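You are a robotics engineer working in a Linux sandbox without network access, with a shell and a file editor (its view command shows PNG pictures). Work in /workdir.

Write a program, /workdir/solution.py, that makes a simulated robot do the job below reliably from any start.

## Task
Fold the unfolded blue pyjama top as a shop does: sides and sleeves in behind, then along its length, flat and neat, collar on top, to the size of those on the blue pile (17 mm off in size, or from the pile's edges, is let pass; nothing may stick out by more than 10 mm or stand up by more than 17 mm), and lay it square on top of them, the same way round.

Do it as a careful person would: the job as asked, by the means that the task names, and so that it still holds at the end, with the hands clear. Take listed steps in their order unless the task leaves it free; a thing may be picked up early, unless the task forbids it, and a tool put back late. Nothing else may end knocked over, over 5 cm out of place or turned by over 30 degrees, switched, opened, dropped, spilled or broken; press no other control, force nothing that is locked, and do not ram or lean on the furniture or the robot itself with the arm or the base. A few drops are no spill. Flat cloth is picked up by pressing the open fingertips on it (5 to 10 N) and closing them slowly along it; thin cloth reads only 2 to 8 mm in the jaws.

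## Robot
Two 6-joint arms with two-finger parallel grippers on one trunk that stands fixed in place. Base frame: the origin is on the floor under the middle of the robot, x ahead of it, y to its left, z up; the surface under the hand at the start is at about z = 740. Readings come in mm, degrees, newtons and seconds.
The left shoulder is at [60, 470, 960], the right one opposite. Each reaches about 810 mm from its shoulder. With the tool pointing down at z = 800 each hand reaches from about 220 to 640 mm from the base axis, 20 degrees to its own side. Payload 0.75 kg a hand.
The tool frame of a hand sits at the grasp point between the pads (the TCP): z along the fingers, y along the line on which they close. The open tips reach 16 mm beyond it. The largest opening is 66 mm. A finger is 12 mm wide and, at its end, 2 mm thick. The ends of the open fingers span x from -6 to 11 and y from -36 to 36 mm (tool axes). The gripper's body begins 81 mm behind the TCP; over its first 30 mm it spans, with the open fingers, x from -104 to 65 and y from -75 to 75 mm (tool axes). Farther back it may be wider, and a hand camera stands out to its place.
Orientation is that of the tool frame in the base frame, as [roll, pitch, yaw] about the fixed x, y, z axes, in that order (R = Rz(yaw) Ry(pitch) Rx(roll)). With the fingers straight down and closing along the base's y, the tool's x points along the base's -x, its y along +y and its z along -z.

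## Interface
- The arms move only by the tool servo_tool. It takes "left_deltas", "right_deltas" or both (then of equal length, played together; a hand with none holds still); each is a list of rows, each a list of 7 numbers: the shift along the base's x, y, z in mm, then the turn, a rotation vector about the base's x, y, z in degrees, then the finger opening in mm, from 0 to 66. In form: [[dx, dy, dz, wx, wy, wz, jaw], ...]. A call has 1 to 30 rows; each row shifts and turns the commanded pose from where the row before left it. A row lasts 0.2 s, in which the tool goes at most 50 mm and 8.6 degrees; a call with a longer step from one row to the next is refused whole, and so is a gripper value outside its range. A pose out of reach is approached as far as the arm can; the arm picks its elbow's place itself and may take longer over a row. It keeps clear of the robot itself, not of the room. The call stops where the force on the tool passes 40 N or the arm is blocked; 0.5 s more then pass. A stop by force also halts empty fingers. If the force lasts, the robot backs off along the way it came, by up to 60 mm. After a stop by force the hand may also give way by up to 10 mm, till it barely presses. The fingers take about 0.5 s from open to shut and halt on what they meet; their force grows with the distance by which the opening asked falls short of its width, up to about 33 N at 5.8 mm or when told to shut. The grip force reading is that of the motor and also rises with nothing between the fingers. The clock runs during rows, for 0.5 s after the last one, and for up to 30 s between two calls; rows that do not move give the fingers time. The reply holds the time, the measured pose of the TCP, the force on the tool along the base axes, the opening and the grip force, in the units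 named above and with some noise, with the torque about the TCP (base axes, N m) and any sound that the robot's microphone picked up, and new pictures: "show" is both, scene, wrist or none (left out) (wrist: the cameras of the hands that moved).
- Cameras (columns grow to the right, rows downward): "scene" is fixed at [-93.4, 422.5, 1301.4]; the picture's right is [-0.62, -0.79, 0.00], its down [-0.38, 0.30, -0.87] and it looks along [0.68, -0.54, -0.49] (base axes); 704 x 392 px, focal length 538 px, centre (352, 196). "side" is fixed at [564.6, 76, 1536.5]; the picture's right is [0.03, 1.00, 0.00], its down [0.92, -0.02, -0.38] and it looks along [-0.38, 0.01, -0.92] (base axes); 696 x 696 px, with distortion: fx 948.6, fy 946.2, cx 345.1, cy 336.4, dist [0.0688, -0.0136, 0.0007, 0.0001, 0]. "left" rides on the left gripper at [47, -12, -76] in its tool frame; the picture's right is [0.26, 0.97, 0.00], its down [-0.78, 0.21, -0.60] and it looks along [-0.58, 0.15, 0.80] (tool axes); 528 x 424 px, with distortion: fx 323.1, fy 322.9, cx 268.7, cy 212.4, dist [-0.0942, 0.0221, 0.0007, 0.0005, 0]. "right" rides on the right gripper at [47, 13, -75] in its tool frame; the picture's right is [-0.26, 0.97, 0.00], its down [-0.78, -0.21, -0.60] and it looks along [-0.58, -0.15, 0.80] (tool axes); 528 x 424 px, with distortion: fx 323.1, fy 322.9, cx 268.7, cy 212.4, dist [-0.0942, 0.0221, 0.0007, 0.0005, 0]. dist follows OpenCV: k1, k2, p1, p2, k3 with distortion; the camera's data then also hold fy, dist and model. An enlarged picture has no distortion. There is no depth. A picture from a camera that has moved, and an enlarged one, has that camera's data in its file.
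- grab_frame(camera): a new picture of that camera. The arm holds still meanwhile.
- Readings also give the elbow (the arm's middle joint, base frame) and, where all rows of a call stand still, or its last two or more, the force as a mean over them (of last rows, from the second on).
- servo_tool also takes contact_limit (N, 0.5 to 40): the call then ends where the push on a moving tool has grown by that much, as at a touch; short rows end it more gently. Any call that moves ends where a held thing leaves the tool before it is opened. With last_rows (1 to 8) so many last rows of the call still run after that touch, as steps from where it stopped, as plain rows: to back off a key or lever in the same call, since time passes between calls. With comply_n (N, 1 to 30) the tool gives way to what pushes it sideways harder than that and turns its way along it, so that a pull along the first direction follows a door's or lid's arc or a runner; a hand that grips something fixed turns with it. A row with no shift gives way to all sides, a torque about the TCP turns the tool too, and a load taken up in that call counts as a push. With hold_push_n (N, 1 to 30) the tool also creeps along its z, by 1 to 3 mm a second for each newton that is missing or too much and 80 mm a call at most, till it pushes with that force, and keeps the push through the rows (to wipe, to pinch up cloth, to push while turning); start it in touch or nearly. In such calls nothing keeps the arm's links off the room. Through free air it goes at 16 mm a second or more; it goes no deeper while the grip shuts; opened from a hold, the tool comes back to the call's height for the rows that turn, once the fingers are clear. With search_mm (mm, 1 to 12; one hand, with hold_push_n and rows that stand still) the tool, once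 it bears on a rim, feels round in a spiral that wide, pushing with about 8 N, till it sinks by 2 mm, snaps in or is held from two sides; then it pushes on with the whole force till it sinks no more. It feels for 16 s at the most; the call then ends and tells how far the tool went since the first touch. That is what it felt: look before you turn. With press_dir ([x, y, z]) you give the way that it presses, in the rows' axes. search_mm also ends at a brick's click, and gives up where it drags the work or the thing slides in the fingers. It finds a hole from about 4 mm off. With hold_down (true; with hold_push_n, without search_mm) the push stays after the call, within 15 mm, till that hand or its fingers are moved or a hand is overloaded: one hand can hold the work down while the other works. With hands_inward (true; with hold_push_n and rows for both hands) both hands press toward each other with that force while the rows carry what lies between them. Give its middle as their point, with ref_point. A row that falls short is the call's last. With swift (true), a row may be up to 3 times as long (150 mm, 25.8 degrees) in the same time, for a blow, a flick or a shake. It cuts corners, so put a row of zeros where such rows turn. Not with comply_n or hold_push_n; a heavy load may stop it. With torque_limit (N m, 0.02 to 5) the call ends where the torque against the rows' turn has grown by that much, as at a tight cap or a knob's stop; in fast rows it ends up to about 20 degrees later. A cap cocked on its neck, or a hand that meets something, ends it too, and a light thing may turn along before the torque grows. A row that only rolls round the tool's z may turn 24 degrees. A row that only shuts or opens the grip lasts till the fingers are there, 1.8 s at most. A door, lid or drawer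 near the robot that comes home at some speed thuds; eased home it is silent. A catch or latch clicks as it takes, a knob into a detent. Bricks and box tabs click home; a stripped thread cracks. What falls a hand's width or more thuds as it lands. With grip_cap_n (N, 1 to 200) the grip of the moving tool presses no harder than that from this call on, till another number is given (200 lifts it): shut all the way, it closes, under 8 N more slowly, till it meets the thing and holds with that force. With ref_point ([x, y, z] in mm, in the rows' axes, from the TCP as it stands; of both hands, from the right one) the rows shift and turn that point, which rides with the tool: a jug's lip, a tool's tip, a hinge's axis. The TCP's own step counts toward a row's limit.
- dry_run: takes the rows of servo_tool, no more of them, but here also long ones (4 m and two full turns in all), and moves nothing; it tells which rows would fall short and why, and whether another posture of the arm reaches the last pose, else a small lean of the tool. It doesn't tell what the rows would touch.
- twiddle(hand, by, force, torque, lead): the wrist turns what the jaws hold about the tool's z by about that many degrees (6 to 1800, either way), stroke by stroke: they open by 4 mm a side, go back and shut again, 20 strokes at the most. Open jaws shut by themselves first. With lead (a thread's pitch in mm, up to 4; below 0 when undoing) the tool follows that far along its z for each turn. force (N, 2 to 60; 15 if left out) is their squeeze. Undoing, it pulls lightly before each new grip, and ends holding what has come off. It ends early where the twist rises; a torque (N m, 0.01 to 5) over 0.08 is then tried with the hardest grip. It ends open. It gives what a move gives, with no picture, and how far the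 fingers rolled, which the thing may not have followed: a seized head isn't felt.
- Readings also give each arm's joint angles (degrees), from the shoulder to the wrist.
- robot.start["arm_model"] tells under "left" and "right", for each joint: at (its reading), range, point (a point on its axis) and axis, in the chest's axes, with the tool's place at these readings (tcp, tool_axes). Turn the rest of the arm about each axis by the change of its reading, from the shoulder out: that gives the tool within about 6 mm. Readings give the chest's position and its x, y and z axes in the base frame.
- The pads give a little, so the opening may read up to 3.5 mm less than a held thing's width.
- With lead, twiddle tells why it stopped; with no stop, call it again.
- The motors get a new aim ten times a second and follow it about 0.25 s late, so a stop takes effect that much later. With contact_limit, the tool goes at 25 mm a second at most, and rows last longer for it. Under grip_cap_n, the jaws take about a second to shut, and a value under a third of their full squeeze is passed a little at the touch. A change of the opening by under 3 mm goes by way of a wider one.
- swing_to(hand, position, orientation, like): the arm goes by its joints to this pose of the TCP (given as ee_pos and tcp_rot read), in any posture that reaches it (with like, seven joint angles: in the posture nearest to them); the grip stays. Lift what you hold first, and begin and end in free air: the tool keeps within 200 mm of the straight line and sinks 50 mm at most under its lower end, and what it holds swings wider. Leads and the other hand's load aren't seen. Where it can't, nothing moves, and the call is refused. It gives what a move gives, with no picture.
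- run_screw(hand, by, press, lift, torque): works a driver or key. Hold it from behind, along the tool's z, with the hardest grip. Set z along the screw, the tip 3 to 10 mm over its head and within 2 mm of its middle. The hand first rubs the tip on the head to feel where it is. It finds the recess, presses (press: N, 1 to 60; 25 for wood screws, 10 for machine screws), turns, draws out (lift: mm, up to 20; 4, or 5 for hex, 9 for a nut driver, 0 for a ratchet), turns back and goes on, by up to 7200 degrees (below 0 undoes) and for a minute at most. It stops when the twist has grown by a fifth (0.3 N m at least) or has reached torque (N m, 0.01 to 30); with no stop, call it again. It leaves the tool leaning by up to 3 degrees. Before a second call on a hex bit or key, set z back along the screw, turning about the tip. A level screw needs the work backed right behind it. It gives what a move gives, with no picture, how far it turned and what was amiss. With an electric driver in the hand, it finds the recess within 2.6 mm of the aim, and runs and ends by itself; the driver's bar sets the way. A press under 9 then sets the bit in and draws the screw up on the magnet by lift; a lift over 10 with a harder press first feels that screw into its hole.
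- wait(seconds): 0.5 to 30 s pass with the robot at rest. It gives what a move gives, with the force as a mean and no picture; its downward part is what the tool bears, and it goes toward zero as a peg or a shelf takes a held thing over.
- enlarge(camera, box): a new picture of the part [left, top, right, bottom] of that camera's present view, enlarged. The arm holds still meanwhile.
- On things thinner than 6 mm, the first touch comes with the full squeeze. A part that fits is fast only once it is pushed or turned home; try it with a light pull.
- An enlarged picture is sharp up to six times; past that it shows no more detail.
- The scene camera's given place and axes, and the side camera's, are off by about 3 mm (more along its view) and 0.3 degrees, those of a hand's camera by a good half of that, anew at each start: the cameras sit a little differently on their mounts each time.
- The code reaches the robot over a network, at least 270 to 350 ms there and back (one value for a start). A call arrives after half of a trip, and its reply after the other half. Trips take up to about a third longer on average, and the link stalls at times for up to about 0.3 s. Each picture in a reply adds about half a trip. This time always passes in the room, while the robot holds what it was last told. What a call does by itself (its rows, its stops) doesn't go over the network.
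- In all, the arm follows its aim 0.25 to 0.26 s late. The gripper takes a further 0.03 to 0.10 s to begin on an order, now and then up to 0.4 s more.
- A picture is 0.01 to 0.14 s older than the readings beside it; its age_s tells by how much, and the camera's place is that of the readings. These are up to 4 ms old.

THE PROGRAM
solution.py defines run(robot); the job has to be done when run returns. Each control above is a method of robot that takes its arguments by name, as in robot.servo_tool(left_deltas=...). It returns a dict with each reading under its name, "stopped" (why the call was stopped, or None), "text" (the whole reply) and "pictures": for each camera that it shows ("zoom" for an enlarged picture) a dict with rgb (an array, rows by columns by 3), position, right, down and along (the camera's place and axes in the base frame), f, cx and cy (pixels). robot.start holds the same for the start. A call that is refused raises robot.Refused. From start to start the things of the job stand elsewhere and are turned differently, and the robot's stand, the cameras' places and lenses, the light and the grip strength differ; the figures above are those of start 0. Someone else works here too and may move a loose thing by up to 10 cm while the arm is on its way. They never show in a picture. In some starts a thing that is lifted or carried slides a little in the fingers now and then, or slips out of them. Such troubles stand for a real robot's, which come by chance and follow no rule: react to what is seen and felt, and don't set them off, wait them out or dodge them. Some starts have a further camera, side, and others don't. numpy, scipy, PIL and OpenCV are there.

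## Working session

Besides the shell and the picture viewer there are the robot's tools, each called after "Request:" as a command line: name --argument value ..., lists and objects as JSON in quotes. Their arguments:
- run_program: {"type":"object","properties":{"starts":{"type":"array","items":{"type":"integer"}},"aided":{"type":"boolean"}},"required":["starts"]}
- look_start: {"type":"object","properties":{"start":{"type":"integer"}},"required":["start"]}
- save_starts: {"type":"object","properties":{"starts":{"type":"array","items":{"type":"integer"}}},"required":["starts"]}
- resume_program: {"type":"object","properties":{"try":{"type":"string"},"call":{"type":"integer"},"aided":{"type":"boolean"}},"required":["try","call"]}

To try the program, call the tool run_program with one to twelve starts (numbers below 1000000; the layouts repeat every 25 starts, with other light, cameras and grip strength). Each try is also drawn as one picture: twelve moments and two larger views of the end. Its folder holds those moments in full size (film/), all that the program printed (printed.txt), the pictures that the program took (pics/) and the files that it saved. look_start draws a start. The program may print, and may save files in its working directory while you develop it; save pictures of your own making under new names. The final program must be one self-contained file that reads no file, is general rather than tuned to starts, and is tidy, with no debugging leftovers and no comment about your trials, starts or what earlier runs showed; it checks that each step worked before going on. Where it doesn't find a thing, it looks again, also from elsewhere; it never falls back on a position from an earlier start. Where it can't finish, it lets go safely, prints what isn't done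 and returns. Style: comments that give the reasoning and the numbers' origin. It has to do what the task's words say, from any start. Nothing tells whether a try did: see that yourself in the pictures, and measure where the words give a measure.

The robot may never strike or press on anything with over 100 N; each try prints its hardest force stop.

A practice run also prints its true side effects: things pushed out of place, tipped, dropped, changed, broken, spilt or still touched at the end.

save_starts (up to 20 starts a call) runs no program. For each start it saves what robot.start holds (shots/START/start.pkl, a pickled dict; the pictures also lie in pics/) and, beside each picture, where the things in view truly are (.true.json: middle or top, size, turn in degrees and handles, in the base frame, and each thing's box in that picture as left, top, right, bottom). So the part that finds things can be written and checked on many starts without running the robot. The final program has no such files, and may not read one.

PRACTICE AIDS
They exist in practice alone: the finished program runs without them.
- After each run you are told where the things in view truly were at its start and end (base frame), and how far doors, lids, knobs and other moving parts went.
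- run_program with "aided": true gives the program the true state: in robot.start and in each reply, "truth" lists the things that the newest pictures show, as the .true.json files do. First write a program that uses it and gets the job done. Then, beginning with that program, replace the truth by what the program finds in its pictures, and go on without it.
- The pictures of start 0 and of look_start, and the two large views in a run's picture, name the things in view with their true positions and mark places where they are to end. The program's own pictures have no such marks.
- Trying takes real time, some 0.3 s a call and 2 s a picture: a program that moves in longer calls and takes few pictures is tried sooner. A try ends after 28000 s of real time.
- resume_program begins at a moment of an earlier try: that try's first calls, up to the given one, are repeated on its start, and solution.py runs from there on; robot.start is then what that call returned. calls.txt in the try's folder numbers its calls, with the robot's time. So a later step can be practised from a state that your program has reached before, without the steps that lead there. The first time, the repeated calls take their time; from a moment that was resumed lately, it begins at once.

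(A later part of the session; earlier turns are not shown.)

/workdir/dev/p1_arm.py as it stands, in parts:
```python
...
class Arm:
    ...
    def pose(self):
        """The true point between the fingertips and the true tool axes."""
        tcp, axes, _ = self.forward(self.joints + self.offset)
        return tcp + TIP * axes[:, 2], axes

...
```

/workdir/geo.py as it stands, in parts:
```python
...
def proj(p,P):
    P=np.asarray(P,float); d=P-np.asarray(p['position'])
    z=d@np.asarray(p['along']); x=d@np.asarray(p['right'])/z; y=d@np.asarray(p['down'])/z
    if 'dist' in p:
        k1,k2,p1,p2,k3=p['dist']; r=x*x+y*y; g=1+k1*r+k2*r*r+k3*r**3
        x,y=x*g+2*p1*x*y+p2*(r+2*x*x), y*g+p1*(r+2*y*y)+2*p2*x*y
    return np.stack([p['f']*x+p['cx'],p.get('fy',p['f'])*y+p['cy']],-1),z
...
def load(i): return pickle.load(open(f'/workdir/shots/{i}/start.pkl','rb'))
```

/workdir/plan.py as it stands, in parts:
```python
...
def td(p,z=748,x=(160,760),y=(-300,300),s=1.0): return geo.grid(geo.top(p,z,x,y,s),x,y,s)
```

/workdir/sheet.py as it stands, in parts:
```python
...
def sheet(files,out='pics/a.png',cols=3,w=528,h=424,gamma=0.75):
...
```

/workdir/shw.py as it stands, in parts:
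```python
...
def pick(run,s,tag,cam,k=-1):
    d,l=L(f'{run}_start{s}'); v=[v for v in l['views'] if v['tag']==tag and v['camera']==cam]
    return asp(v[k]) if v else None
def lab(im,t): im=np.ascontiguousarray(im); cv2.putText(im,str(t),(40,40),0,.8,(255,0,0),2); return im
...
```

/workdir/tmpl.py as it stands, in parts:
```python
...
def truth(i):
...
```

```bash
cd /workdir && cat shw.py tr.py sheet.py plan.py fake.py tmpl.py; ls runs/009_start107 runs/009_start107/film; cat runs/009_start107/log.txt
```

```text
# shw.py run tag camera starts...: top-down pictures
import sys
from plan import *; from sheet import sheet
def pick(run,s,tag,cam,k=-1):
    d,l=L(f'{run}_start{s}'); v=[v for v in l['views'] if v['tag']==tag and v['camera']==cam]
    return asp(v[k]) if v else None
def lab(im,t): im=np.ascontiguousarray(im); cv2.putText(im,str(t),(40,40),0,.8,(255,0,0),2); return im
if __name__=='__main__':
    run,tag,cam=sys.argv[1:4]; ims=[]
    for s in sys.argv[4:]:
        for c in cam.split(','):
            p=pick(run,s,tag,c.upper().lower())
            if p: ims.append(lab(td(p,z=750,s=1.1,x=(190,740),y=(-220,220)) if c.islower() else p['rgb'],s))
    sheet(ims,cols=min(4,len(ims)) if cam.islower() else 3,**(dict(w=400,h=500) if cam.islower() else {}))
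# tr.py run tags starts: truth after given tags, and lines starting with given words
import sys,re
run,tags=sys.argv[1],sys.argv[2].split(',')
for s in sys.argv[3:]:
    L=open(f'/workdir/runs/{run}_start{s}/log.txt').read().split('\n'); out=[]; last=''; 
    for i,l in enumerate(L):
        if l.strip().startswith('truth'): last=l
        w=l.split()
        if not w: continue
        if w[0] in tags: out.append(w[0]+' '+re.sub(r'\s+',' ',l[l.index('['):l.index(']')+1]))
        if l[0]=='#' and len(w)>4 and w[4] in tags:
            t=L[i+1] if L[i+1].strip().startswith('truth') else last
            out.append(w[4]+' '+('gap '+','.join(re.findall(r'gap=([0-9.]+)',l)) if w[4]=='close' else t[9:].replace(', ',',').replace('.0','').split(' open')[0]))
    print(s,' | '.join(out))
import sys, cv2, numpy as np, glob
def sheet(files,out='pics/a.png',cols=3,w=528,h=424,gamma=0.75):
    ims=[]
    for f in files:
        im=cv2.imread(f) if isinstance(f,str) else f[:,:,::-1]
        k=min(w/im.shape[1],h/im.shape[0]); im=cv2.resize(im,None,fx=k,fy=k,interpolation=cv2.INTER_AREA if k<1 else cv2.INTER_CUBIC)
        im=(255*(im/255.)**gamma).astype(np.uint8)
        c=np.zeros((h,w,3),np.uint8); c[:im.shape[0],:im.shape[1]]=im[:h,:w]
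        if isinstance(f,str): cv2.putText(c,f.split('/')[-1][:-4],(4,16),0,.55,(0,255,255),1)
        ims.append(c)
    while len(ims)%cols: ims.append(np.zeros((h,w,3),np.uint8))
    cv2.imwrite(out,np.vstack([np.hstack(ims[i:i+cols]) for i in range(0,len(ims),cols)]))
if __name__=='__main__':
    d=glob.glob(f'/workdir/runs/{sys.argv[1]}*')[0]
    sheet([f for n in sys.argv[2:] for f in sorted(glob.glob(f'{d}/pics/{n}*.png'))])
# top-down pictures from a run's log.pkl
import sys,pickle,glob,json,numpy as np,cv2
import geo
def L(run): 
    d=glob.glob(f'/workdir/runs/{run}')[0]; return d,pickle.load(open(d+'/log.pkl','rb'))
def asp(v): return dict(rgb=v['rgb'],position=v['origin'],right=v['axes'][:,0],down=v['axes'][:,1],along=v['axes'][:,2],f=v['lens'][0,0],fy=v['lens'][1,1],cx=v['lens'][0,2],cy=v['lens'][1,2],dist=v['dist'])
def frompng(f):
    p=json.load(open(f[:-4]+'.json')); p['rgb']=cv2.imread(f)[:,:,::-1].copy(); return p
def td(p,z=748,x=(160,760),y=(-300,300),s=1.0): return geo.grid(geo.top(p,z,x,y,s),x,y,s)
# dry check of a program against a perfect arm (pictures are the start's)
import pickle,sys,os,numpy as np
from scipy.spatial.transform import Rotation as Rot
g={}; exec(open('/workdir/solution.py').read(),g)
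class Fake:
    class Refused(Exception): pass
    def __init__(s,i):
        s.start=pickle.load(open(f'/workdir/shots/{i%25}/start.pkl','rb')); s.A={h:g['Arm'](h,s.start) for h in('left','right')}; s.cur=dict(s.start); s.P={}; sys.path.insert(0,'/workdir'); o=os.getcwd(); os.chdir('/workdir'); from tmpl import truth; s.start['truth']=truth(i%25)[1]; os.chdir(o)
    def pic(s,c):
        p=dict(s.start['pictures'][c])
        if c in s.A:
            a=s.A[c]; v=g['View'](p,c,g['Arm'](c,s.start)); t,R,_=a.forward(a.joints); v.origin=t+R@v.given[0]; v.axes=R@v.given[1]
            p.update(position=v.origin,right=v.axes[:,0],down=v.axes[:,1],along=v.axes[:,2])
        else: v=g['View'](p,c); v.origin,v.axes=v.given
        import cv2
        sys.path.insert(0,'/workdir'); os_=os.getcwd(); os.chdir('/workdir'); from tmpl import truth; sh,pl,hem,u,_=truth(int(sys.argv[1])%25); os.chdir(os_)
        h,w=p['rgb'].shape[:2]; U,V=np.meshgrid(np.arange(w),np.arange(h)); Q=v.on_plane(v.rays(np.c_[U.ravel(),V.ravel()]),744)[0]
        tex=np.zeros((2000,2000,3),np.uint8); tex[:]=(150,150,155)
        cv2.fillPoly(tex,[np.int32((g['top_outline'](np.r_[hem,g['angle_of'](u),0,0])[:,:2]+1000)*16)],(85,120,152),cv2.LINE_AA,4)
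        p['rgb']=cv2.remap(tex,np.clip(Q[:,:2]+1000,0,1999).reshape(h,w,2).astype('f4'),None,cv2.INTER_LINEAR); return p
    def servo_tool(s,show='none',swift=False,**kw):
        pics={}; s.cur=dict(s.cur)
        for h,a in s.A.items():
            for r in kw.get(h+'_deltas',[]):
                assert np.linalg.norm(r[:3])<=50*(1+2*swift) and np.linalg.norm(r[3:6])<=8.6*(1+2*swift) and 0<=r[6]<=66 and len(kw[h+'_deltas'])<=30,r
                a.command=(a.command[0]+r[:3],g['turn'](np.array(r[3:6]))@a.command[1]); q,e=a.inverse(*a.command,a.joints)
                if e>1: print('unreachable',h,a.command[0],e)
                if np.abs(q-a.joints).max()>(30 if not swift else 60): print('jump',h,a.command[0],q-a.joints)
                a.joints=q; s.cur[h+'_finger_gap']=max(3,r[6])
            s.cur[h+'_joint angles']=np.insert(a.joints,2,0)
            if h+'_deltas' in kw and show in('wrist','both'): pics[h]=s.pic(h)
        s.cur['time_s']+=.8+.2*max(len(kw.get(h+'_deltas',[])) for h in s.A); s.cur['pictures']=pics; return s.cur
    def grab_frame(s,camera): return dict(pictures={camera:s.pic(camera)})
    def dry_run(s,**kw): return dict(text='')
d=f'/tmp/fake_start{sys.argv[1]}'; os.makedirs(d,exist_ok=True); os.chdir(d); g['run'](Fake(int(sys.argv[1])))
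from geo import *
import json,glob
def truth(i):
    th={}
    for f in glob.glob(f'shots/{i}/pics/*.true.json'):
        for t in json.load(open(f))['things']: th[(t['name'],tuple(t['centre']))]=t
    sh=[t for t in th.values() if t['name'].startswith('unf')][0]
    pl=sorted([t for t in th.values() if t['name'].startswith('fold')],key=lambda t:-t['centre'][2])
    c=np.array(sh['own_corners'])[:,:2]; hem=(c[0]+c[1])/2
    v=(c[0]-c[1])+(c[3]-c[2]); v/=np.linalg.norm(v); u=np.array([v[1],-v[0]])
    return sh,pl,hem,u,v
if __name__=='__main__':
    S=[]
    for i in range(25):
        sh,pl,hem,u,v=truth(i); p=load(i)['pictures']['side']
        U,V=np.meshgrid(np.arange(30,-480,-.5),np.arange(290,-290,-.5),indexing='ij')
        P=hem+U[...,None]*u+V[...,None]*v
        uv,d=proj(p,np.dstack([P,np.full_like(U,743)]))
        im=cv2.remap(p['rgb'],uv[...,0].astype('f4'),uv[...,1].astype('f4'),cv2.INTER_LINEAR).astype('f4')
        im[im.max(2)<70]=np.nan; S.append(im)
        if i<5: print([(np.round((np.array(q)[:2]-hem)@u),np.round((np.array(q)[:2]-hem)@v)) for q in sh['own_corners']+[sh['neck']]])
    m=np.nan_to_num(np.nanmedian(np.array(S),0)).astype(np.uint8).copy()
    for g in range(0,-480,-50): cv2.line(m,(0,(30-g)*2),(1160,(30-g)*2),(255,255,0),1); cv2.putText(m,str(g),(2,(30-g)*2-2),0,.5,(255,0,0),1)
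    for g in range(-250,260,50): cv2.line(m,((290-g)*2,0),((290-g)*2,1020),(255,255,0),1); cv2.putText(m,str(g),((290-g)*2+2,14),0,.5,(255,0,0),1)
    cv2.imwrite('pics/a.png',m[:,:,::-1])
runs/009_start107:
calls.txt
film
film.png
log.pkl
log.txt
pics
printed.txt
solution.py

runs/009_start107/film:
00_0s.png
01_12s.png
02_27s.png
03_41s.png
04_52s.png
05_70s.png
06_77s.png
07_90s.png
08_101s.png
09_106s.png
10_123s.png
11_124s.png
#1 2.4s rt4 pile_views pile0 | l [ 324.2  377.7 1122. ] e=[ 2.7 -0.4  2. ] F=[-2.   0.  -2.5] gap=65.9
   truth [[613, 186, 742], [681, -140, 742], [359, -295, 743], [256, 200, 743]] neck [221.0, -65.0, 742.0] top 748.0 open 1.0
#2 5.8s rt10 pile_views pile0 | l [320.4 330.4 930.6] e=[-4.4  3.2  0.6] F=[ 0.4 -0.1  1.2] gap=65.9
#3 9.1s rt16 pile_views pile0 | l [279.1 377.3 934.5] e=[-1.2 -0.1  4.5] F=[ 3.1 -1.9 -1.1] gap=65.9
#4 12.1s rt22 calibrate pile0 | l [ 275.   112.5 1141.7] e=[ 5.  -7.5 -8.3] F=[-2.5  4.6 -3.2] gap=65.9 | r [ 272.1 -157.6 1150.9] e=[2.1 2.4 0.9] F=[ 0.1 -0.7 -1.6] gap=65.9
#5 15.1s rt29 calibrate pile0 | l [323.8 135.3 856.3] e=[-6.2  5.3 -3.7] F=[-0.9  0.2  1.2] gap=65.9 | r [ 325.  -195.   860.5] e=[-5.  -5.   0.5] F=[-0.5  1.4  1.1] gap=65.9
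#6 17.6s rt34 calibrate pile0 | l [429.8 131.5 895.8] e=[-0.2  1.5 -4.2] F=[-4.2  2.8 -0.6] gap=65.9 | r [ 428.6 -190.4  894.9] e=[-1.4 -0.4 -5.1] F=[-4.7 -2.8  1.1] gap=65.9
top [651.8  23.2  11.7  -0.    0.1] [0.9 1.3 0.1 0.2 0.2] 2027 0.6448508411087533 table 740.3400014832241 [ 0.6  0.3 -0.2 -1.6 -1.4  0. ] [ 1.4  0.6 -0.8 -3.5 -0.7  1.1]
#7 20.1s rt40 slide reach | l [457.6 112.3 750.3] e=[-2.4  1.  -2.1] F=[ 0.5 -0.2  1.4] gap=0.0 | r [ 504.9 -135.7  746.8] e=[-5.6 -2.1 -5.5] F=[-1.8 -1.   1.8] gap=0.0
#8 23.1s rt103 slide slide | l [513.3 123.7 741.3] e=[ 53.3  12.4 -11.1] F=[-5.7  3.4  5.9] gap=0.0 | r [ 513.8 -127.7  739.6] e=[  3.3   5.8 -12.8] F=[-6.5 -4.9  6. ] gap=0.0
   truth [[669, 169, 742], [686, -159, 742], [351, -263, 742], [328, 239, 742]] neck [252.0, -15.0, 742.0] top 749.0 open 1.0
#9 24.3s rt124 slide off | l [509.6 129.  757.8] e=[ -3.6   5.3 -18.5] F=[ 0.7 -0.8 -2.8] gap=0.0 | r [ 508.7 -130.3  760. ] e=[ -5.2  -2.6 -14.6] F=[ 3.4  2.2 -2.3] gap=0.0
   truth [[672, 169, 742], [683, -163, 742], [351, -263, 742], [329, 239, 741]] neck [252.0, -15.0, 742.0] top 747.0 open 1.0
#10 26.9s rt131 survey survey0 | l [ 331.4  195.7 1027.6] e=[1.4 5.7 7.6] F=[ 3.3 -3.7  0.5] gap=65.9 | r [ 331.4 -189.2 1030.7] e=[ 1.4  0.8 10.7] F=[2.8 2.5 1. ] gap=65.9
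squared [690.3   4.6   2.5  -0.    0.1] [0.2 0.2 0.  0.  0. ] 891 0.8702639650647602
#12 30.7s rt139 take_sleeves hover | l [344.8 244.6 787.8] e=[2.2 0.4 2.5] F=[0.6 0.  0.8] gap=41.0 | r [ 366.2 -265.1  787.6] e=[ 1.4 -0.8  2.3] F=[0.3 0.4 2. ] gap=41.0
  refit [ 1.3 -0.7  0. ] 66
  refit [ 1.9 -1.1  0. ] 72
#13 32.8s rt146 pinch down | l [344.3 244.2 749.5] e=[ 0.4 -0.2  0.2] F=[-0.7 -0.5  2.1] gap=41.0 | r [ 366.7 -267.1  749.8] e=[-0.2 -0.6  0.4] F=[-0.5  1.4  1.5] gap=41.0
#14 35.0s rt182 pinch press | l [345.1 244.2 740.7] e=[ 1.3 -0.3 -8.6] F=[-0.9  2.3 11.9] gap=40.7 | r [ 367.1 -267.7  740.8] e=[ 0.2 -1.2 -8.6] F=[-3.1 -1.8 12.5] gap=40.9
   truth [[672, 169, 742], [683, -163, 742], [352, -262, 741], [329, 238, 741]] neck [252.0, -15.0, 742.0] top 747.0 open 1.0
#15 37.0s rt228 pinch close | l [344.1 226.9 741.3] e=[ -1.  -17.3   0.6] F=[-2.5  2.5  6.5] gap=1.7 | r [ 365.4 -249.9  740.9] e=[-1.7 17.8  0.1] F=[-3.1 -4.8  8.1] gap=2.7
   truth [[672, 169, 742], [686, -163, 742], [351, -250, 741], [329, 228, 740]] neck [255.0, -17.0, 742.0] top 753.0 open 1.0
#16 40.7s rt316 fold_sides over | r [345.6  14.8 797.8] e=[-6.9 -1.8 -3.1] F=[-4.3 -5.8  0.9] gap=2.7
   truth [[672, 169, 742], [684, -94, 746], [333, 15, 799], [329, 227, 740]] neck [254.0, -16.0, 742.0] top 806.0 open 0.79
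#17 42.7s rt356 fold_sides over2 | r [341.1  43.3 757.8] e=[ 1.8 -0.  -0.6] F=[-3.1 -6.6  0.9] gap=2.7
   truth [[672, 169, 742], [678, -87, 748], [328, 45, 759], [329, 227, 740]] neck [254.0, -16.0, 742.0] top 766.0 open 0.77
#18 44.1s rt381 fold_sides open | r [338.2  56.1 758.1] e=[-0.6  0.8 -0.3] F=[-4.1 -8.4  0.3] gap=29.6
   truth [[672, 169, 742], [676, -86, 748], [339, 57, 754], [329, 226, 740]] neck [254.0, -16.0, 742.0] top 766.0 open 0.77
#19 47.1s rt432 fold_sides up | r [ 329.8 -222.2  904.2] e=[-0.2 -2.2  4.2] F=[ 3.4  1.3 -0.9] gap=65.5
#20 50.4s rt490 fold_sides over | l [345.1 -32.7 797.9] e=[-9.7  4.1 -3. ] F=[-3.5  5.9  0.5] gap=1.7
   truth [[675, 100, 746], [676, -85, 748], [338, 53, 752], [331, -33, 796]] neck [254.0, -16.0, 742.0] top 803.0 open 0.55
#21 52.4s rt529 fold_sides over2 | l [343.4 -65.  758.2] e=[-0.6 -0.4 -0.1] F=[1.2 0.  1. ] gap=1.7
   truth [[670, 92, 749], [676, -85, 748], [338, 52, 752], [330, -66, 756]] neck [253.0, -16.0, 742.0] top 766.0 open 0.52
#22 53.9s rt560 fold_sides open | l [343.1 -76.6 758.7] e=[-1.5 -0.   0.3] F=[-3.   7.2  0.6] gap=29.8
   truth [[670, 93, 748], [676, -85, 748], [338, 53, 752], [337, -66, 754]] neck [253.0, -16.0, 742.0] top 766.0 open 0.53
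#23 56.8s rt579 fold_sides up | l [342.7 214.2 909.5] e=[12.7 -5.8  9.5] F=[ 3.3 -2.6 -1.3] gap=65.7
   truth [[670, 93, 748], [676, -85, 748], [338, 53, 752], [337, -66, 755]] neck [253.0, -16.0, 742.0] top 766.0 open 0.53
#24 58.5s rt584 survey survey1 | l [ 333.3  189.5 1025.3] e=[ 3.3 -0.5  5.3] F=[-0.3 -0.7 -2. ] gap=65.7 | r [ 330.3 -190.8 1020.4] e=[ 0.3 -0.8  0.4] F=[-0.4 -0.1 -2.6] gap=65.5
strip [692.3   1.5   2.3 102.   92.2  89.5  95.   86.   83.9] [0.3 2.2 0.3 2.4 1.3 0.7 2.4 1.3 0.7] 782 1.4479229108775002
#26 64.8s rt597 half hover2 | l [262.2  59.9 794.8] e=[-0.   1.  -0.5] F=[-0.4  0.6  1.5] gap=44.8 | r [268.4 -87.  794.9] e=[ 2.6 -2.4 -0.5] F=[0.3 0.7 1.4] gap=44.6
#27 66.8s rt601 pinch down | l [262.1  58.3 765. ] e=[ 0.9 -0.5  1.6] F=[0.1 0.3 2.5] gap=44.8 | r [265.1 -85.6 763.3] e=[ 0.3 -0.9 -0. ] F=[-0.2 -2.2  1.6] gap=44.6
#28 69.9s rt649 pinch press | l [262.3  56.8 743.5] e=[  1.1  -2.1 -19.9] F=[-2.6  3.  10.5] gap=44.6 | r [265.2 -83.  742.9] e=[  0.5   1.6 -20.4] F=[-1.9 -3.3  9. ] gap=44.5
   truth [[670, 93, 748], [676, -85, 748], [338, 53, 751], [338, -65, 755]] neck [254.0, -16.0, 742.0] top 766.0 open 0.52
#29 71.9s rt694 pinch close | l [280.6  56.1 744.1] e=[18.3 -0.6  0.6] F=[-3.3  1.6  8.6] gap=1.9 | r [284.5 -79.1 743. ] e=[19.3  3.9  0.1] F=[-3.7 -2.7  9.1] gap=5.1
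   truth [[664, 91, 748], [670, -83, 748], [331, 54, 750], [338, -66, 755]] neck [257.0, -21.0, 743.0] top 766.0 open 0.51
#30 74.8s rt751 half raise | l [300.   69.8 940.3] e=[ 6.4  9.7 -0.1] F=[-0.1 -1.3 -1.8] gap=1.9 | r [302.4 -92.6 938.6] e=[ 3.  -9.4 -1.8] F=[ 0.9  1.1 -2.7] gap=4.8
   truth [[581, 86, 748], [588, -88, 748], [312, 43, 875], [335, -55, 881]] neck [285.0, -27.0, 942.0] top 957.0 open 0.39
   truth [[581, 86, 748], [588, -88, 748], [312, 43, 876], [335, -56, 882]] neck [285.0, -27.0, 943.0] top 957.0 open 0.39
hem [593.   -4.2   1.8] [587.4  -2.7   2.3] [0.4 0.4 0.2] 182 [  0 117   0   0   0   0   0   0   0   0   0   0  21   0  44]
#32 77.2s rt795 half stand | l [348.   63.8 933.2] e=[-2.8  1.2 -2.1] F=[-2.8  3.5 -1.1] gap=1.9 | r [355.5 -81.4 932.7] e=[ 0.1 -0.7 -2.6] F=[-2.7 -2.5 -0.3] gap=4.8
   truth [[580, 87, 748], [588, -88, 748], [340, 41, 865], [409, -1, 826]] neck [333.0, -23.0, 935.0] top 953.0 open 0.34
#33 79.1s rt832 half flip | l [530.9  69.1 779.1] e=[-2.8  0.6 -6.2] F=[-5.6  3.3  0.9] gap=1.7 | r [538.5 -79.5 781.7] e=[ 0.2 -4.6 -3.7] F=[-5.9 -3.1  0.5] gap=4.8
   truth [[580, 85, 749], [587, -86, 748], [471, 46, 765], [452, 51, 753]] neck [519.0, -19.0, 788.0] top 803.0 open 0.28
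#34 81.1s rt866 half lay | l [536.   68.3 757.9] e=[-1.8 -0.3 -4.5] F=[-5.3  2.7  2.2] gap=1.7 | r [542.4 -77.8 759.1] e=[ 0.2 -3.1 -3.2] F=[-5.9 -4.3  2.3] gap=4.8
   truth [[579, 82, 752], [584, -81, 747], [473, 46, 765], [453, 51, 753]] neck [524.0, -18.0, 769.0] top 784.0 open 0.28
#35 82.9s rt897 half open2 | l [551.8  70.6 758. ] e=[-1.9  1.5 -4.3] F=[-6.3  3.5  1.2] gap=39.9 | r [556.6 -74.8 759.1] e=[-1.7 -0.5 -3.2] F=[-7.  -3.2  0.2] gap=39.7
   truth [[581, 81, 747], [582, -82, 746], [473, 46, 765], [452, 52, 753]] neck [525.0, -14.0, 771.0] top 785.0 open 0.28
#36 84.7s rt921 half up2 | l [556.7  70.9 812.2] e=[ -2.    1.6 -10.2] F=[ 0.2 -0.4 -2.2] gap=39.9 | r [560.9 -74.7 812.9] e=[-2.4 -0.6 -9.5] F=[-1.2  0.5 -2.4] gap=39.7
   truth [[580, 81, 748], [582, -82, 746], [473, 46, 766], [452, 52, 753]] neck [565.0, -5.0, 759.0] top 787.0 open 0.28
#37 89.6s rt944 survey survey2 | l [ 386.   190.6 1028.6] e=[6.  0.6 8.6] F=[ 2.9 -2.9  0.5] gap=65.9 | r [ 382.1 -187.7 1028.8] e=[2.1 2.3 8.8] F=[ 4.4  3.7 -0.1] gap=65.7
packet [481.3  -5.6   2.6 210.7 188.6] [0.2 0.1 0.1 0.4 0.3] 547
#39 93.4s rt949 carry hover3 | l [475.8  81.7 796.7] e=[-1.5  1.5 -3.6] F=[ 0.5 -0.8  1.4] gap=52.8 | r [ 280.8 -298.6 1009.6] e=[0.8 1.4 9.6] F=[2.8 2.5 1.4] gap=65.7
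#40 95.2s rt954 pinch down | l [475.5  80.5 771.4] e=[-1.9 -0.6 -2. ] F=[-0.4 -0.6  1.6] gap=52.8
   truth [[580, 81, 748], [582, -82, 746], [473, 46, 765], [452, 52, 753]] neck [568.0, -6.0, 754.0] top 782.0 open 0.28
#41 99.0s rt993 pinch press | l [476.9  81.  744. ] e=[ -0.5  -0.1 -29.3] F=[-6.1  5.5 12.3] gap=53.2
   truth [[579, 81, 749], [582, -82, 746], [474, 46, 748], [452, 51, 746]] neck [569.0, -6.0, 753.0] top 780.0 open 0.28
#42 101.4s rt1025 pinch close | l [483.7  56.9 747. ] e=[  6.8 -24.1   3. ] F=[-4.3  5.5  8.4] gap=6.1
   truth [[578, 82, 748], [583, -81, 746], [479, 43, 750], [457, 48, 745]] neck [574.0, -7.0, 746.0] top 781.0 open 0.25
#43 103.4s rt1054 carry hang | l [467.4  57.  856.7] e=[-11.2   3.3 -13.6] F=[ 0.1 -0.1 -2.5] gap=5.5
   truth [[521, 108, 794], [569, -24, 746], [463, 46, 844], [442, 51, 842]] neck [553.0, 41.0, 776.0] top 872.0 open 0.2
   truth [[518, 107, 793], [569, -24, 746], [463, 46, 844], [442, 51, 843]] neck [552.0, 41.0, 776.0] top 873.0 open 0.2
#45 106.3s rt1109 carry bring | l [382.  245.2 881.5] e=[15.9 -5.  11.1] F=[ 2.9 -2.1  0.2] gap=5.5
   truth [[405, 305, 812], [491, 222, 746], [379, 234, 867], [357, 235, 866]] neck [465.0, 267.0, 798.0] top 896.0 open 0.17
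#46 110.0s rt1173 carry lay3 | l [327.4 470.8 803.5] e=[16.7 13.5  1.2] F=[ 0.4 -1.4  1.8] gap=5.5
   truth [[385, 439, 789], [456, 343, 780], [326, 453, 801], [304, 453, 794]] neck [430.0, 415.0, 795.0] top 824.0 open 0.26
#47 112.0s rt1210 carry open3 | l [312.9 486.7 805. ] e=[8.5 6.3 2.7] F=[ 1.6 -0.7 -1.4] gap=55.9
   truth [[386, 438, 789], [456, 343, 780], [327, 448, 802], [304, 450, 793]] neck [431.0, 414.0, 794.0] top 824.0 open 0.26
#48 113.6s rt1228 carry up3 | l [307.5 484.4 875.3] e=[ 4.4 -0.9  2.9] F=[ 1.  -0.4 -1.8] gap=55.9
#49 116.1s rt1233 pile_views pile1 | l [ 309.7  375.8 1118.7] e=[-11.8  -2.3  -1.3] F=[-3.1  0.5 -2.3] gap=65.9
#50 119.5s rt1238 pile_views pile1 | l [318.9 322.4 928.8] e=[-5.9 -4.8 -1.2] F=[-0.7  1.2  1.8] gap=65.9
#51 122.7s rt1242 pile_views pile1 | l [279.8 379.1 933.5] e=[-0.5  1.7  3.5] F=[ 2.7 -2.3  0.3] gap=65.9
```

View /workdir/start0/pics/000_side.png

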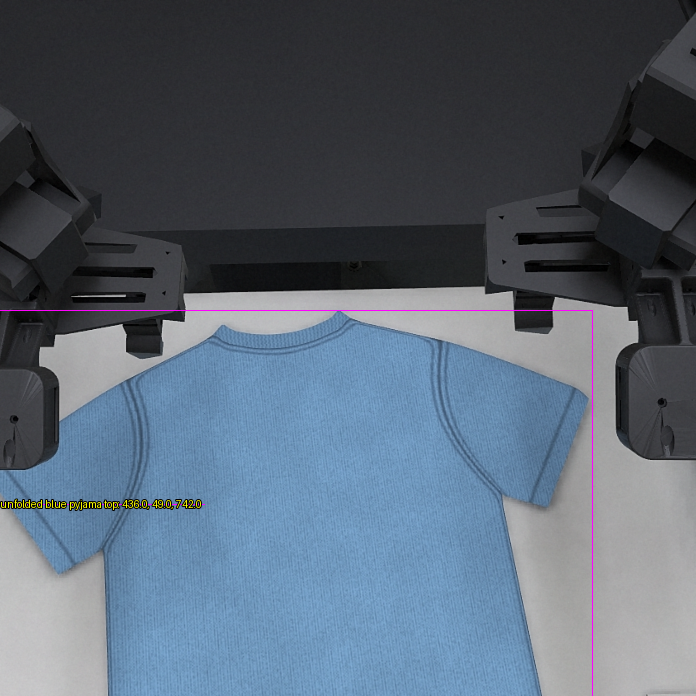

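View /workdir/runs/009_start107/film.png

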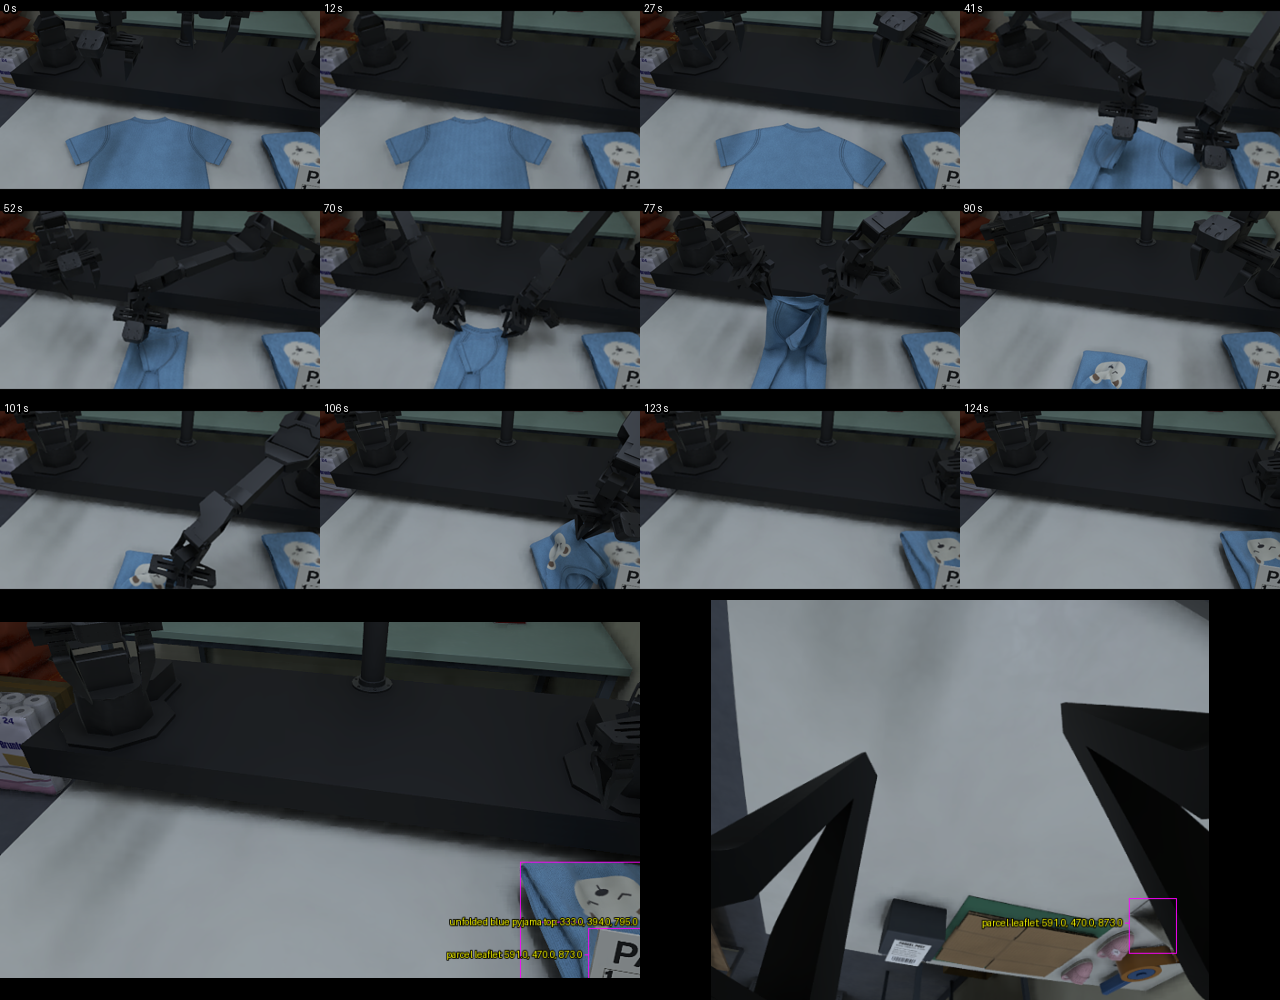

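```bash
cd /workdir && python3 - <<'E'
import json,glob
for f in glob.glob('shots/7/pics/*.true.json'):
    d=json.load(open(f)); print(f, [k for k in d if k!='things'])
    for t in d['things']: print('  ',t)
    break
E
cat runs/009_start107/printed.txt; cat geo.py
```

```text
shots/7/pics/000_side.true.json ['time_s']
   {'name': 'unfolded blue pyjama top', 'centre': [420.0, -24.0, 742.0], 'corners': [[359.0, -295.0, 743.0], [680.0, -141.0, 742.0], [613.0, 186.0, 742.0], [256.0, 199.0, 743.0]], 'top_z': 748.0, 'own_corners': [[613.0, 186.0, 742.0], [680.0, -141.0, 742.0], [359.0, -295.0, 743.0], [256.0, 199.0, 743.0]], 'lies_open': 1.0, 'neck': [221.0, -65.0, 742.0], 'box': [145, 107, 555, 474]}
   {'name': 'folded blue pyjama top', 'centre': [326.0, 400.0, 771.0], 'size': [189.0, 229.0, 21.0], 'yaw': -75.0, 'tilt': 0, 'foot_top_z': [761.0, 782.0], 'box': [-19, 374, 139, 584]}
   {'name': 'folded blue pyjama top', 'centre': [325.0, 409.0, 750.0], 'size': [189.0, 229.0, 21.0], 'yaw': -78.0, 'tilt': 0, 'foot_top_z': [738.0, 762.0], 'box': [18, 507, 138, 591]}
import numpy as np, cv2, pickle
def proj(p,P):
    P=np.asarray(P,float); d=P-np.asarray(p['position'])
    z=d@np.asarray(p['along']); x=d@np.asarray(p['right'])/z; y=d@np.asarray(p['down'])/z
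    if 'dist' in p:
        k1,k2,p1,p2,k3=p['dist']; r=x*x+y*y; g=1+k1*r+k2*r*r+k3*r**3
        x,y=x*g+2*p1*x*y+p2*(r+2*x*x), y*g+p1*(r+2*y*y)+2*p2*x*y
    return np.stack([p['f']*x+p['cx'],p.get('fy',p['f'])*y+p['cy']],-1),z
def top(p,z=742,x=(100,900),y=(-600,700),s=1.0):
    X,Y=np.meshgrid(np.arange(x[1],x[0],-s),np.arange(y[1],y[0],-s),indexing='ij')
    uv,d=proj(p,np.stack([X,Y,np.full_like(X,z)],-1)); uv[d<1]=-1
    return cv2.remap(p['rgb'],uv[...,0].astype('f4'),uv[...,1].astype('f4'),cv2.INTER_LINEAR)
def grid(im,x=(100,900),y=(-600,700),s=1.0):
    im=im.copy()
    for gx in range(100,1000,100):
        r=int((x[1]-gx)/s); cv2.line(im,(0,r),(im.shape[1],r),(255,255,0),1); cv2.putText(im,str(gx),(2,r-2),0,.45,(255,255,0),1)
    for gy in range(-600,800,100):
        c=int((y[1]-gy)/s); cv2.line(im,(c,0),(c,im.shape[0]),(255,255,0),1); cv2.putText(im,str(gy),(c+2,12),0,.45,(255,255,0),1)
    return im
def load(i): return pickle.load(open(f'/workdir/shots/{i}/start.pkl','rb'))
```

```bash
cd /workdir && rm -f pics/a.png && python3 - <<'E'
from shw import *
ims=[]
for tag in ('survey1','survey2'):
    for s in (107,110,100,120):
        p=pick('009',s,tag,'side')
        if p: ims.append(lab(td(p,z=750,s=1.1,x=(190,740),y=(-170,170)),s))
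sheet(ims,cols=4,w=310,h=500)
E
python3 tr.py 009 strip,close,raise,stand,up2,packet,up3 107 110 100 120 124 | cut -c1-900
```

```text
107 close gap 1.7,2.7 | strip [692.3 1.5 2.3 102. 92.2 89.5 95. 86. 83.9] | close gap 1.9,5.1 | raise [[581,86,748],[588,-88,748],[312,43,875],[335,-55,881]] neck [285,-27,942] top 957 | stand [[580,87,748],[588,-88,748],[340,41,865],[409,-1,826]] neck [333,-23,935] top 953 | up2 [[580,81,748],[582,-82,746],[473,46,766],[452,52,753]] neck [565,-5,759] top 787 | packet [481.3 -5.6 2.6 210.7 188.6] | close gap 6.1 | up3 [[386,438,789],[456,343,780],[327,448,802],[304,450,793]] neck [431,414,794] top 824
110 close gap 2.0,2.7 | strip [687.5 -20. -0.1 103. 87. 74.8 108.6 94.1 83.5] | close gap 4.8,5.0 | raise [[585,59,747],[587,-112,747],[324,26,872],[351,-76,852]] neck [286,-25,934] top 949 | stand [[584,59,747],[587,-111,747],[354,30,872],[377,-57,818]] neck [332,-25,936] top 957 | up2 [[582,55,748],[584,-104,747],[497,29,763],[458,-50,745]] neck [577,-19,747] top 779 | packet [479.9 -22.3 0.7 208.1 196.7] | close gap 7.6 | up3 [[460,424,789],[462,283,771],[377,424,802],[348,342,786]] neck [451,379,800] top 827
100 close gap 2.3,2.6 | strip [694. 4.6 -0.5 103.6 94. 92.4 97.2 87.7 87.8] | close gap 4.3,5.0 | raise [[595,91,747],[598,-89,748],[342,44,866],[356,-29,850]] neck [299,-3,941] top 953 | stand [[590,92,747],[599,-88,748],[351,32,850],[374,-14,795]] neck [326,-23,928] top 947 | up2 [[597,83,747],[598,-85,749],[484,40,755],[427,10,745]] neck [587,-2,746] top 790 | packet [493.3 5.7 4.5 210.1 200.8] | close gap 6.2 | up3 [[450,516,787],[481,393,754],[350,428,786],[319,459,786]] neck [453,467,797] top 826
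120 close gap 2.8,1.7 | strip [689.4 -15.4 0.7 89.6 84.7 85.6 84. 83.7 84.8] | close gap 4.5,3.1 | raise [[578,58,747],[580,-89,753],[309,41,882],[347,-72,883]] neck [290,-29,942] top 955 | stand [[579,58,747],[579,-90,753],[360,42,858],[415,99,809]] neck [361,-25,931] top 947 | up2 [[575,43,747],[563,-84,752],[482,21,745],[466,77,751]] neck [554,-25,749] top 787 | packet [472.9 -10.8 -1.3 212.6 177.3] | close gap 3.4 | up3 [[449,249,747],[351,157,750],[357,279,764],[331,453,791]] neck [379,326,794] top 822
124 close gap 2.3,2.7 | strip [689.7 -13.6 1.4 123.5 96.3 83.9 103. 89.2 78.4] | close gap 4.8,4.6 | raise [[594,75,747],[597,-95,747],[338,27,865],[349,-56,834]] neck [292,-29,942] top 953 | stand [[592,75,747],[597,-95,747],[376,29,859],[382,-48,817]] neck [334,-27,943] top 963 | up2 [[587,64,747],[595,-90,747],[484,45,752],[464,-36,745]] neck [545,-18,757] top 798 | packet [484.6 -12.8 3. 206.9 205.4] | close gap 7.8 | up3 [[454,440,793],[442,292,766],[351,437,799],[326,356,786]] neck [448,377,795] top 818
```

View /workdir/pics/a.png

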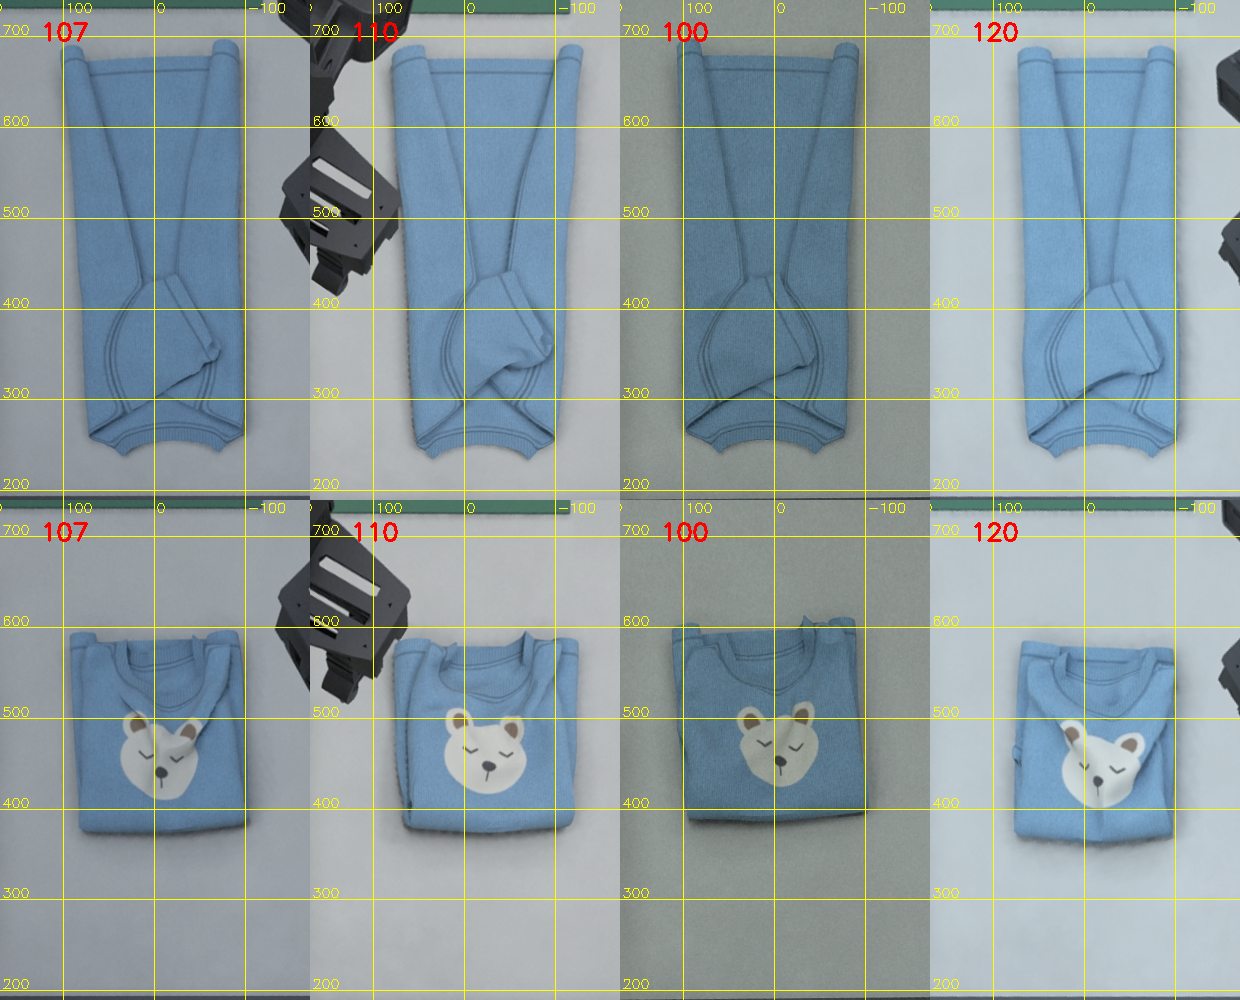

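```bash
cd /workdir && rm -f pics/a.png && python3 - <<'E'
from shw import *
ims=[]
for s in (107,110,124):
    for tag,k in (('pile0',0),('pile1',0),('pile1',1)):
        p=pick('009',s,tag,'left',k)
        ims.append(lab(p['rgb'].copy(),s))
sheet(ims,cols=3,w=440,h=353)
E
```

```text
(no output)
```

View /workdir/pics/a.png

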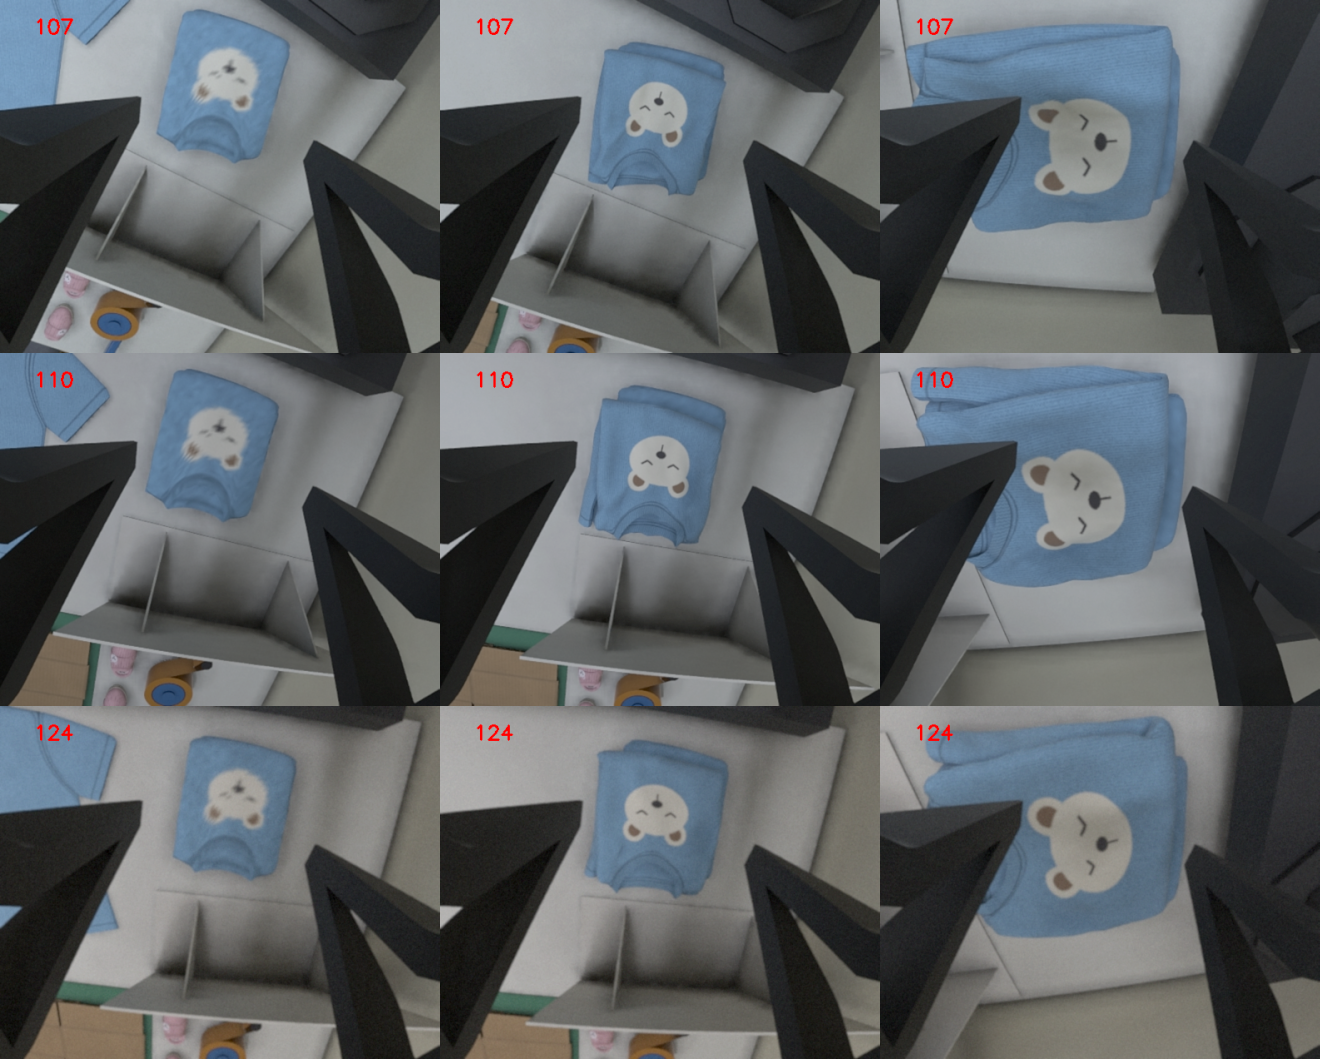

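```bash
cd /workdir && rm -f pics/a.png && cat > pv.py <<'E'
from shw import *
from tmpl import truth
def own(p,pose,z,r=(150,130),s=.5):
    U,V=np.meshgrid(np.arange(r[0],-r[0],-s),np.arange(r[1],-r[1],-s),indexing='ij')
    c,sn=np.cos(np.radians(pose[2])),np.sin(np.radians(pose[2]))
    P=np.stack([pose[0]+U*c-V*sn,pose[1]+U*sn+V*c,np.full_like(U,z)],-1)
    uv,d=geo.proj(p,P); im=cv2.remap(p['rgb'],uv[...,0].astype('f4'),uv[...,1].astype('f4'),cv2.INTER_LINEAR)
    cv2.rectangle(im,(int((r[1]-94.5)/s),int((r[0]-114.5)/s)),(int((r[1]+94.5)/s),int((r[0]+114.5)/s)),(255,255,0),1)
    return im
def pilepose(s):
    t=truth(int(s)%25)[1][0]; return np.r_[t['centre'][:2],t['yaw']+90]
if __name__=='__main__':
    ims=[]
    for k in (0,1):
      for s in (107,110,124):
        ims.append(lab(own(pick('009',s,'pile0','left',k),pilepose(s),776),s))
    sheet(ims,cols=3,w=440,h=508)
E
python3 pv.py
```

```text
(no output)
```

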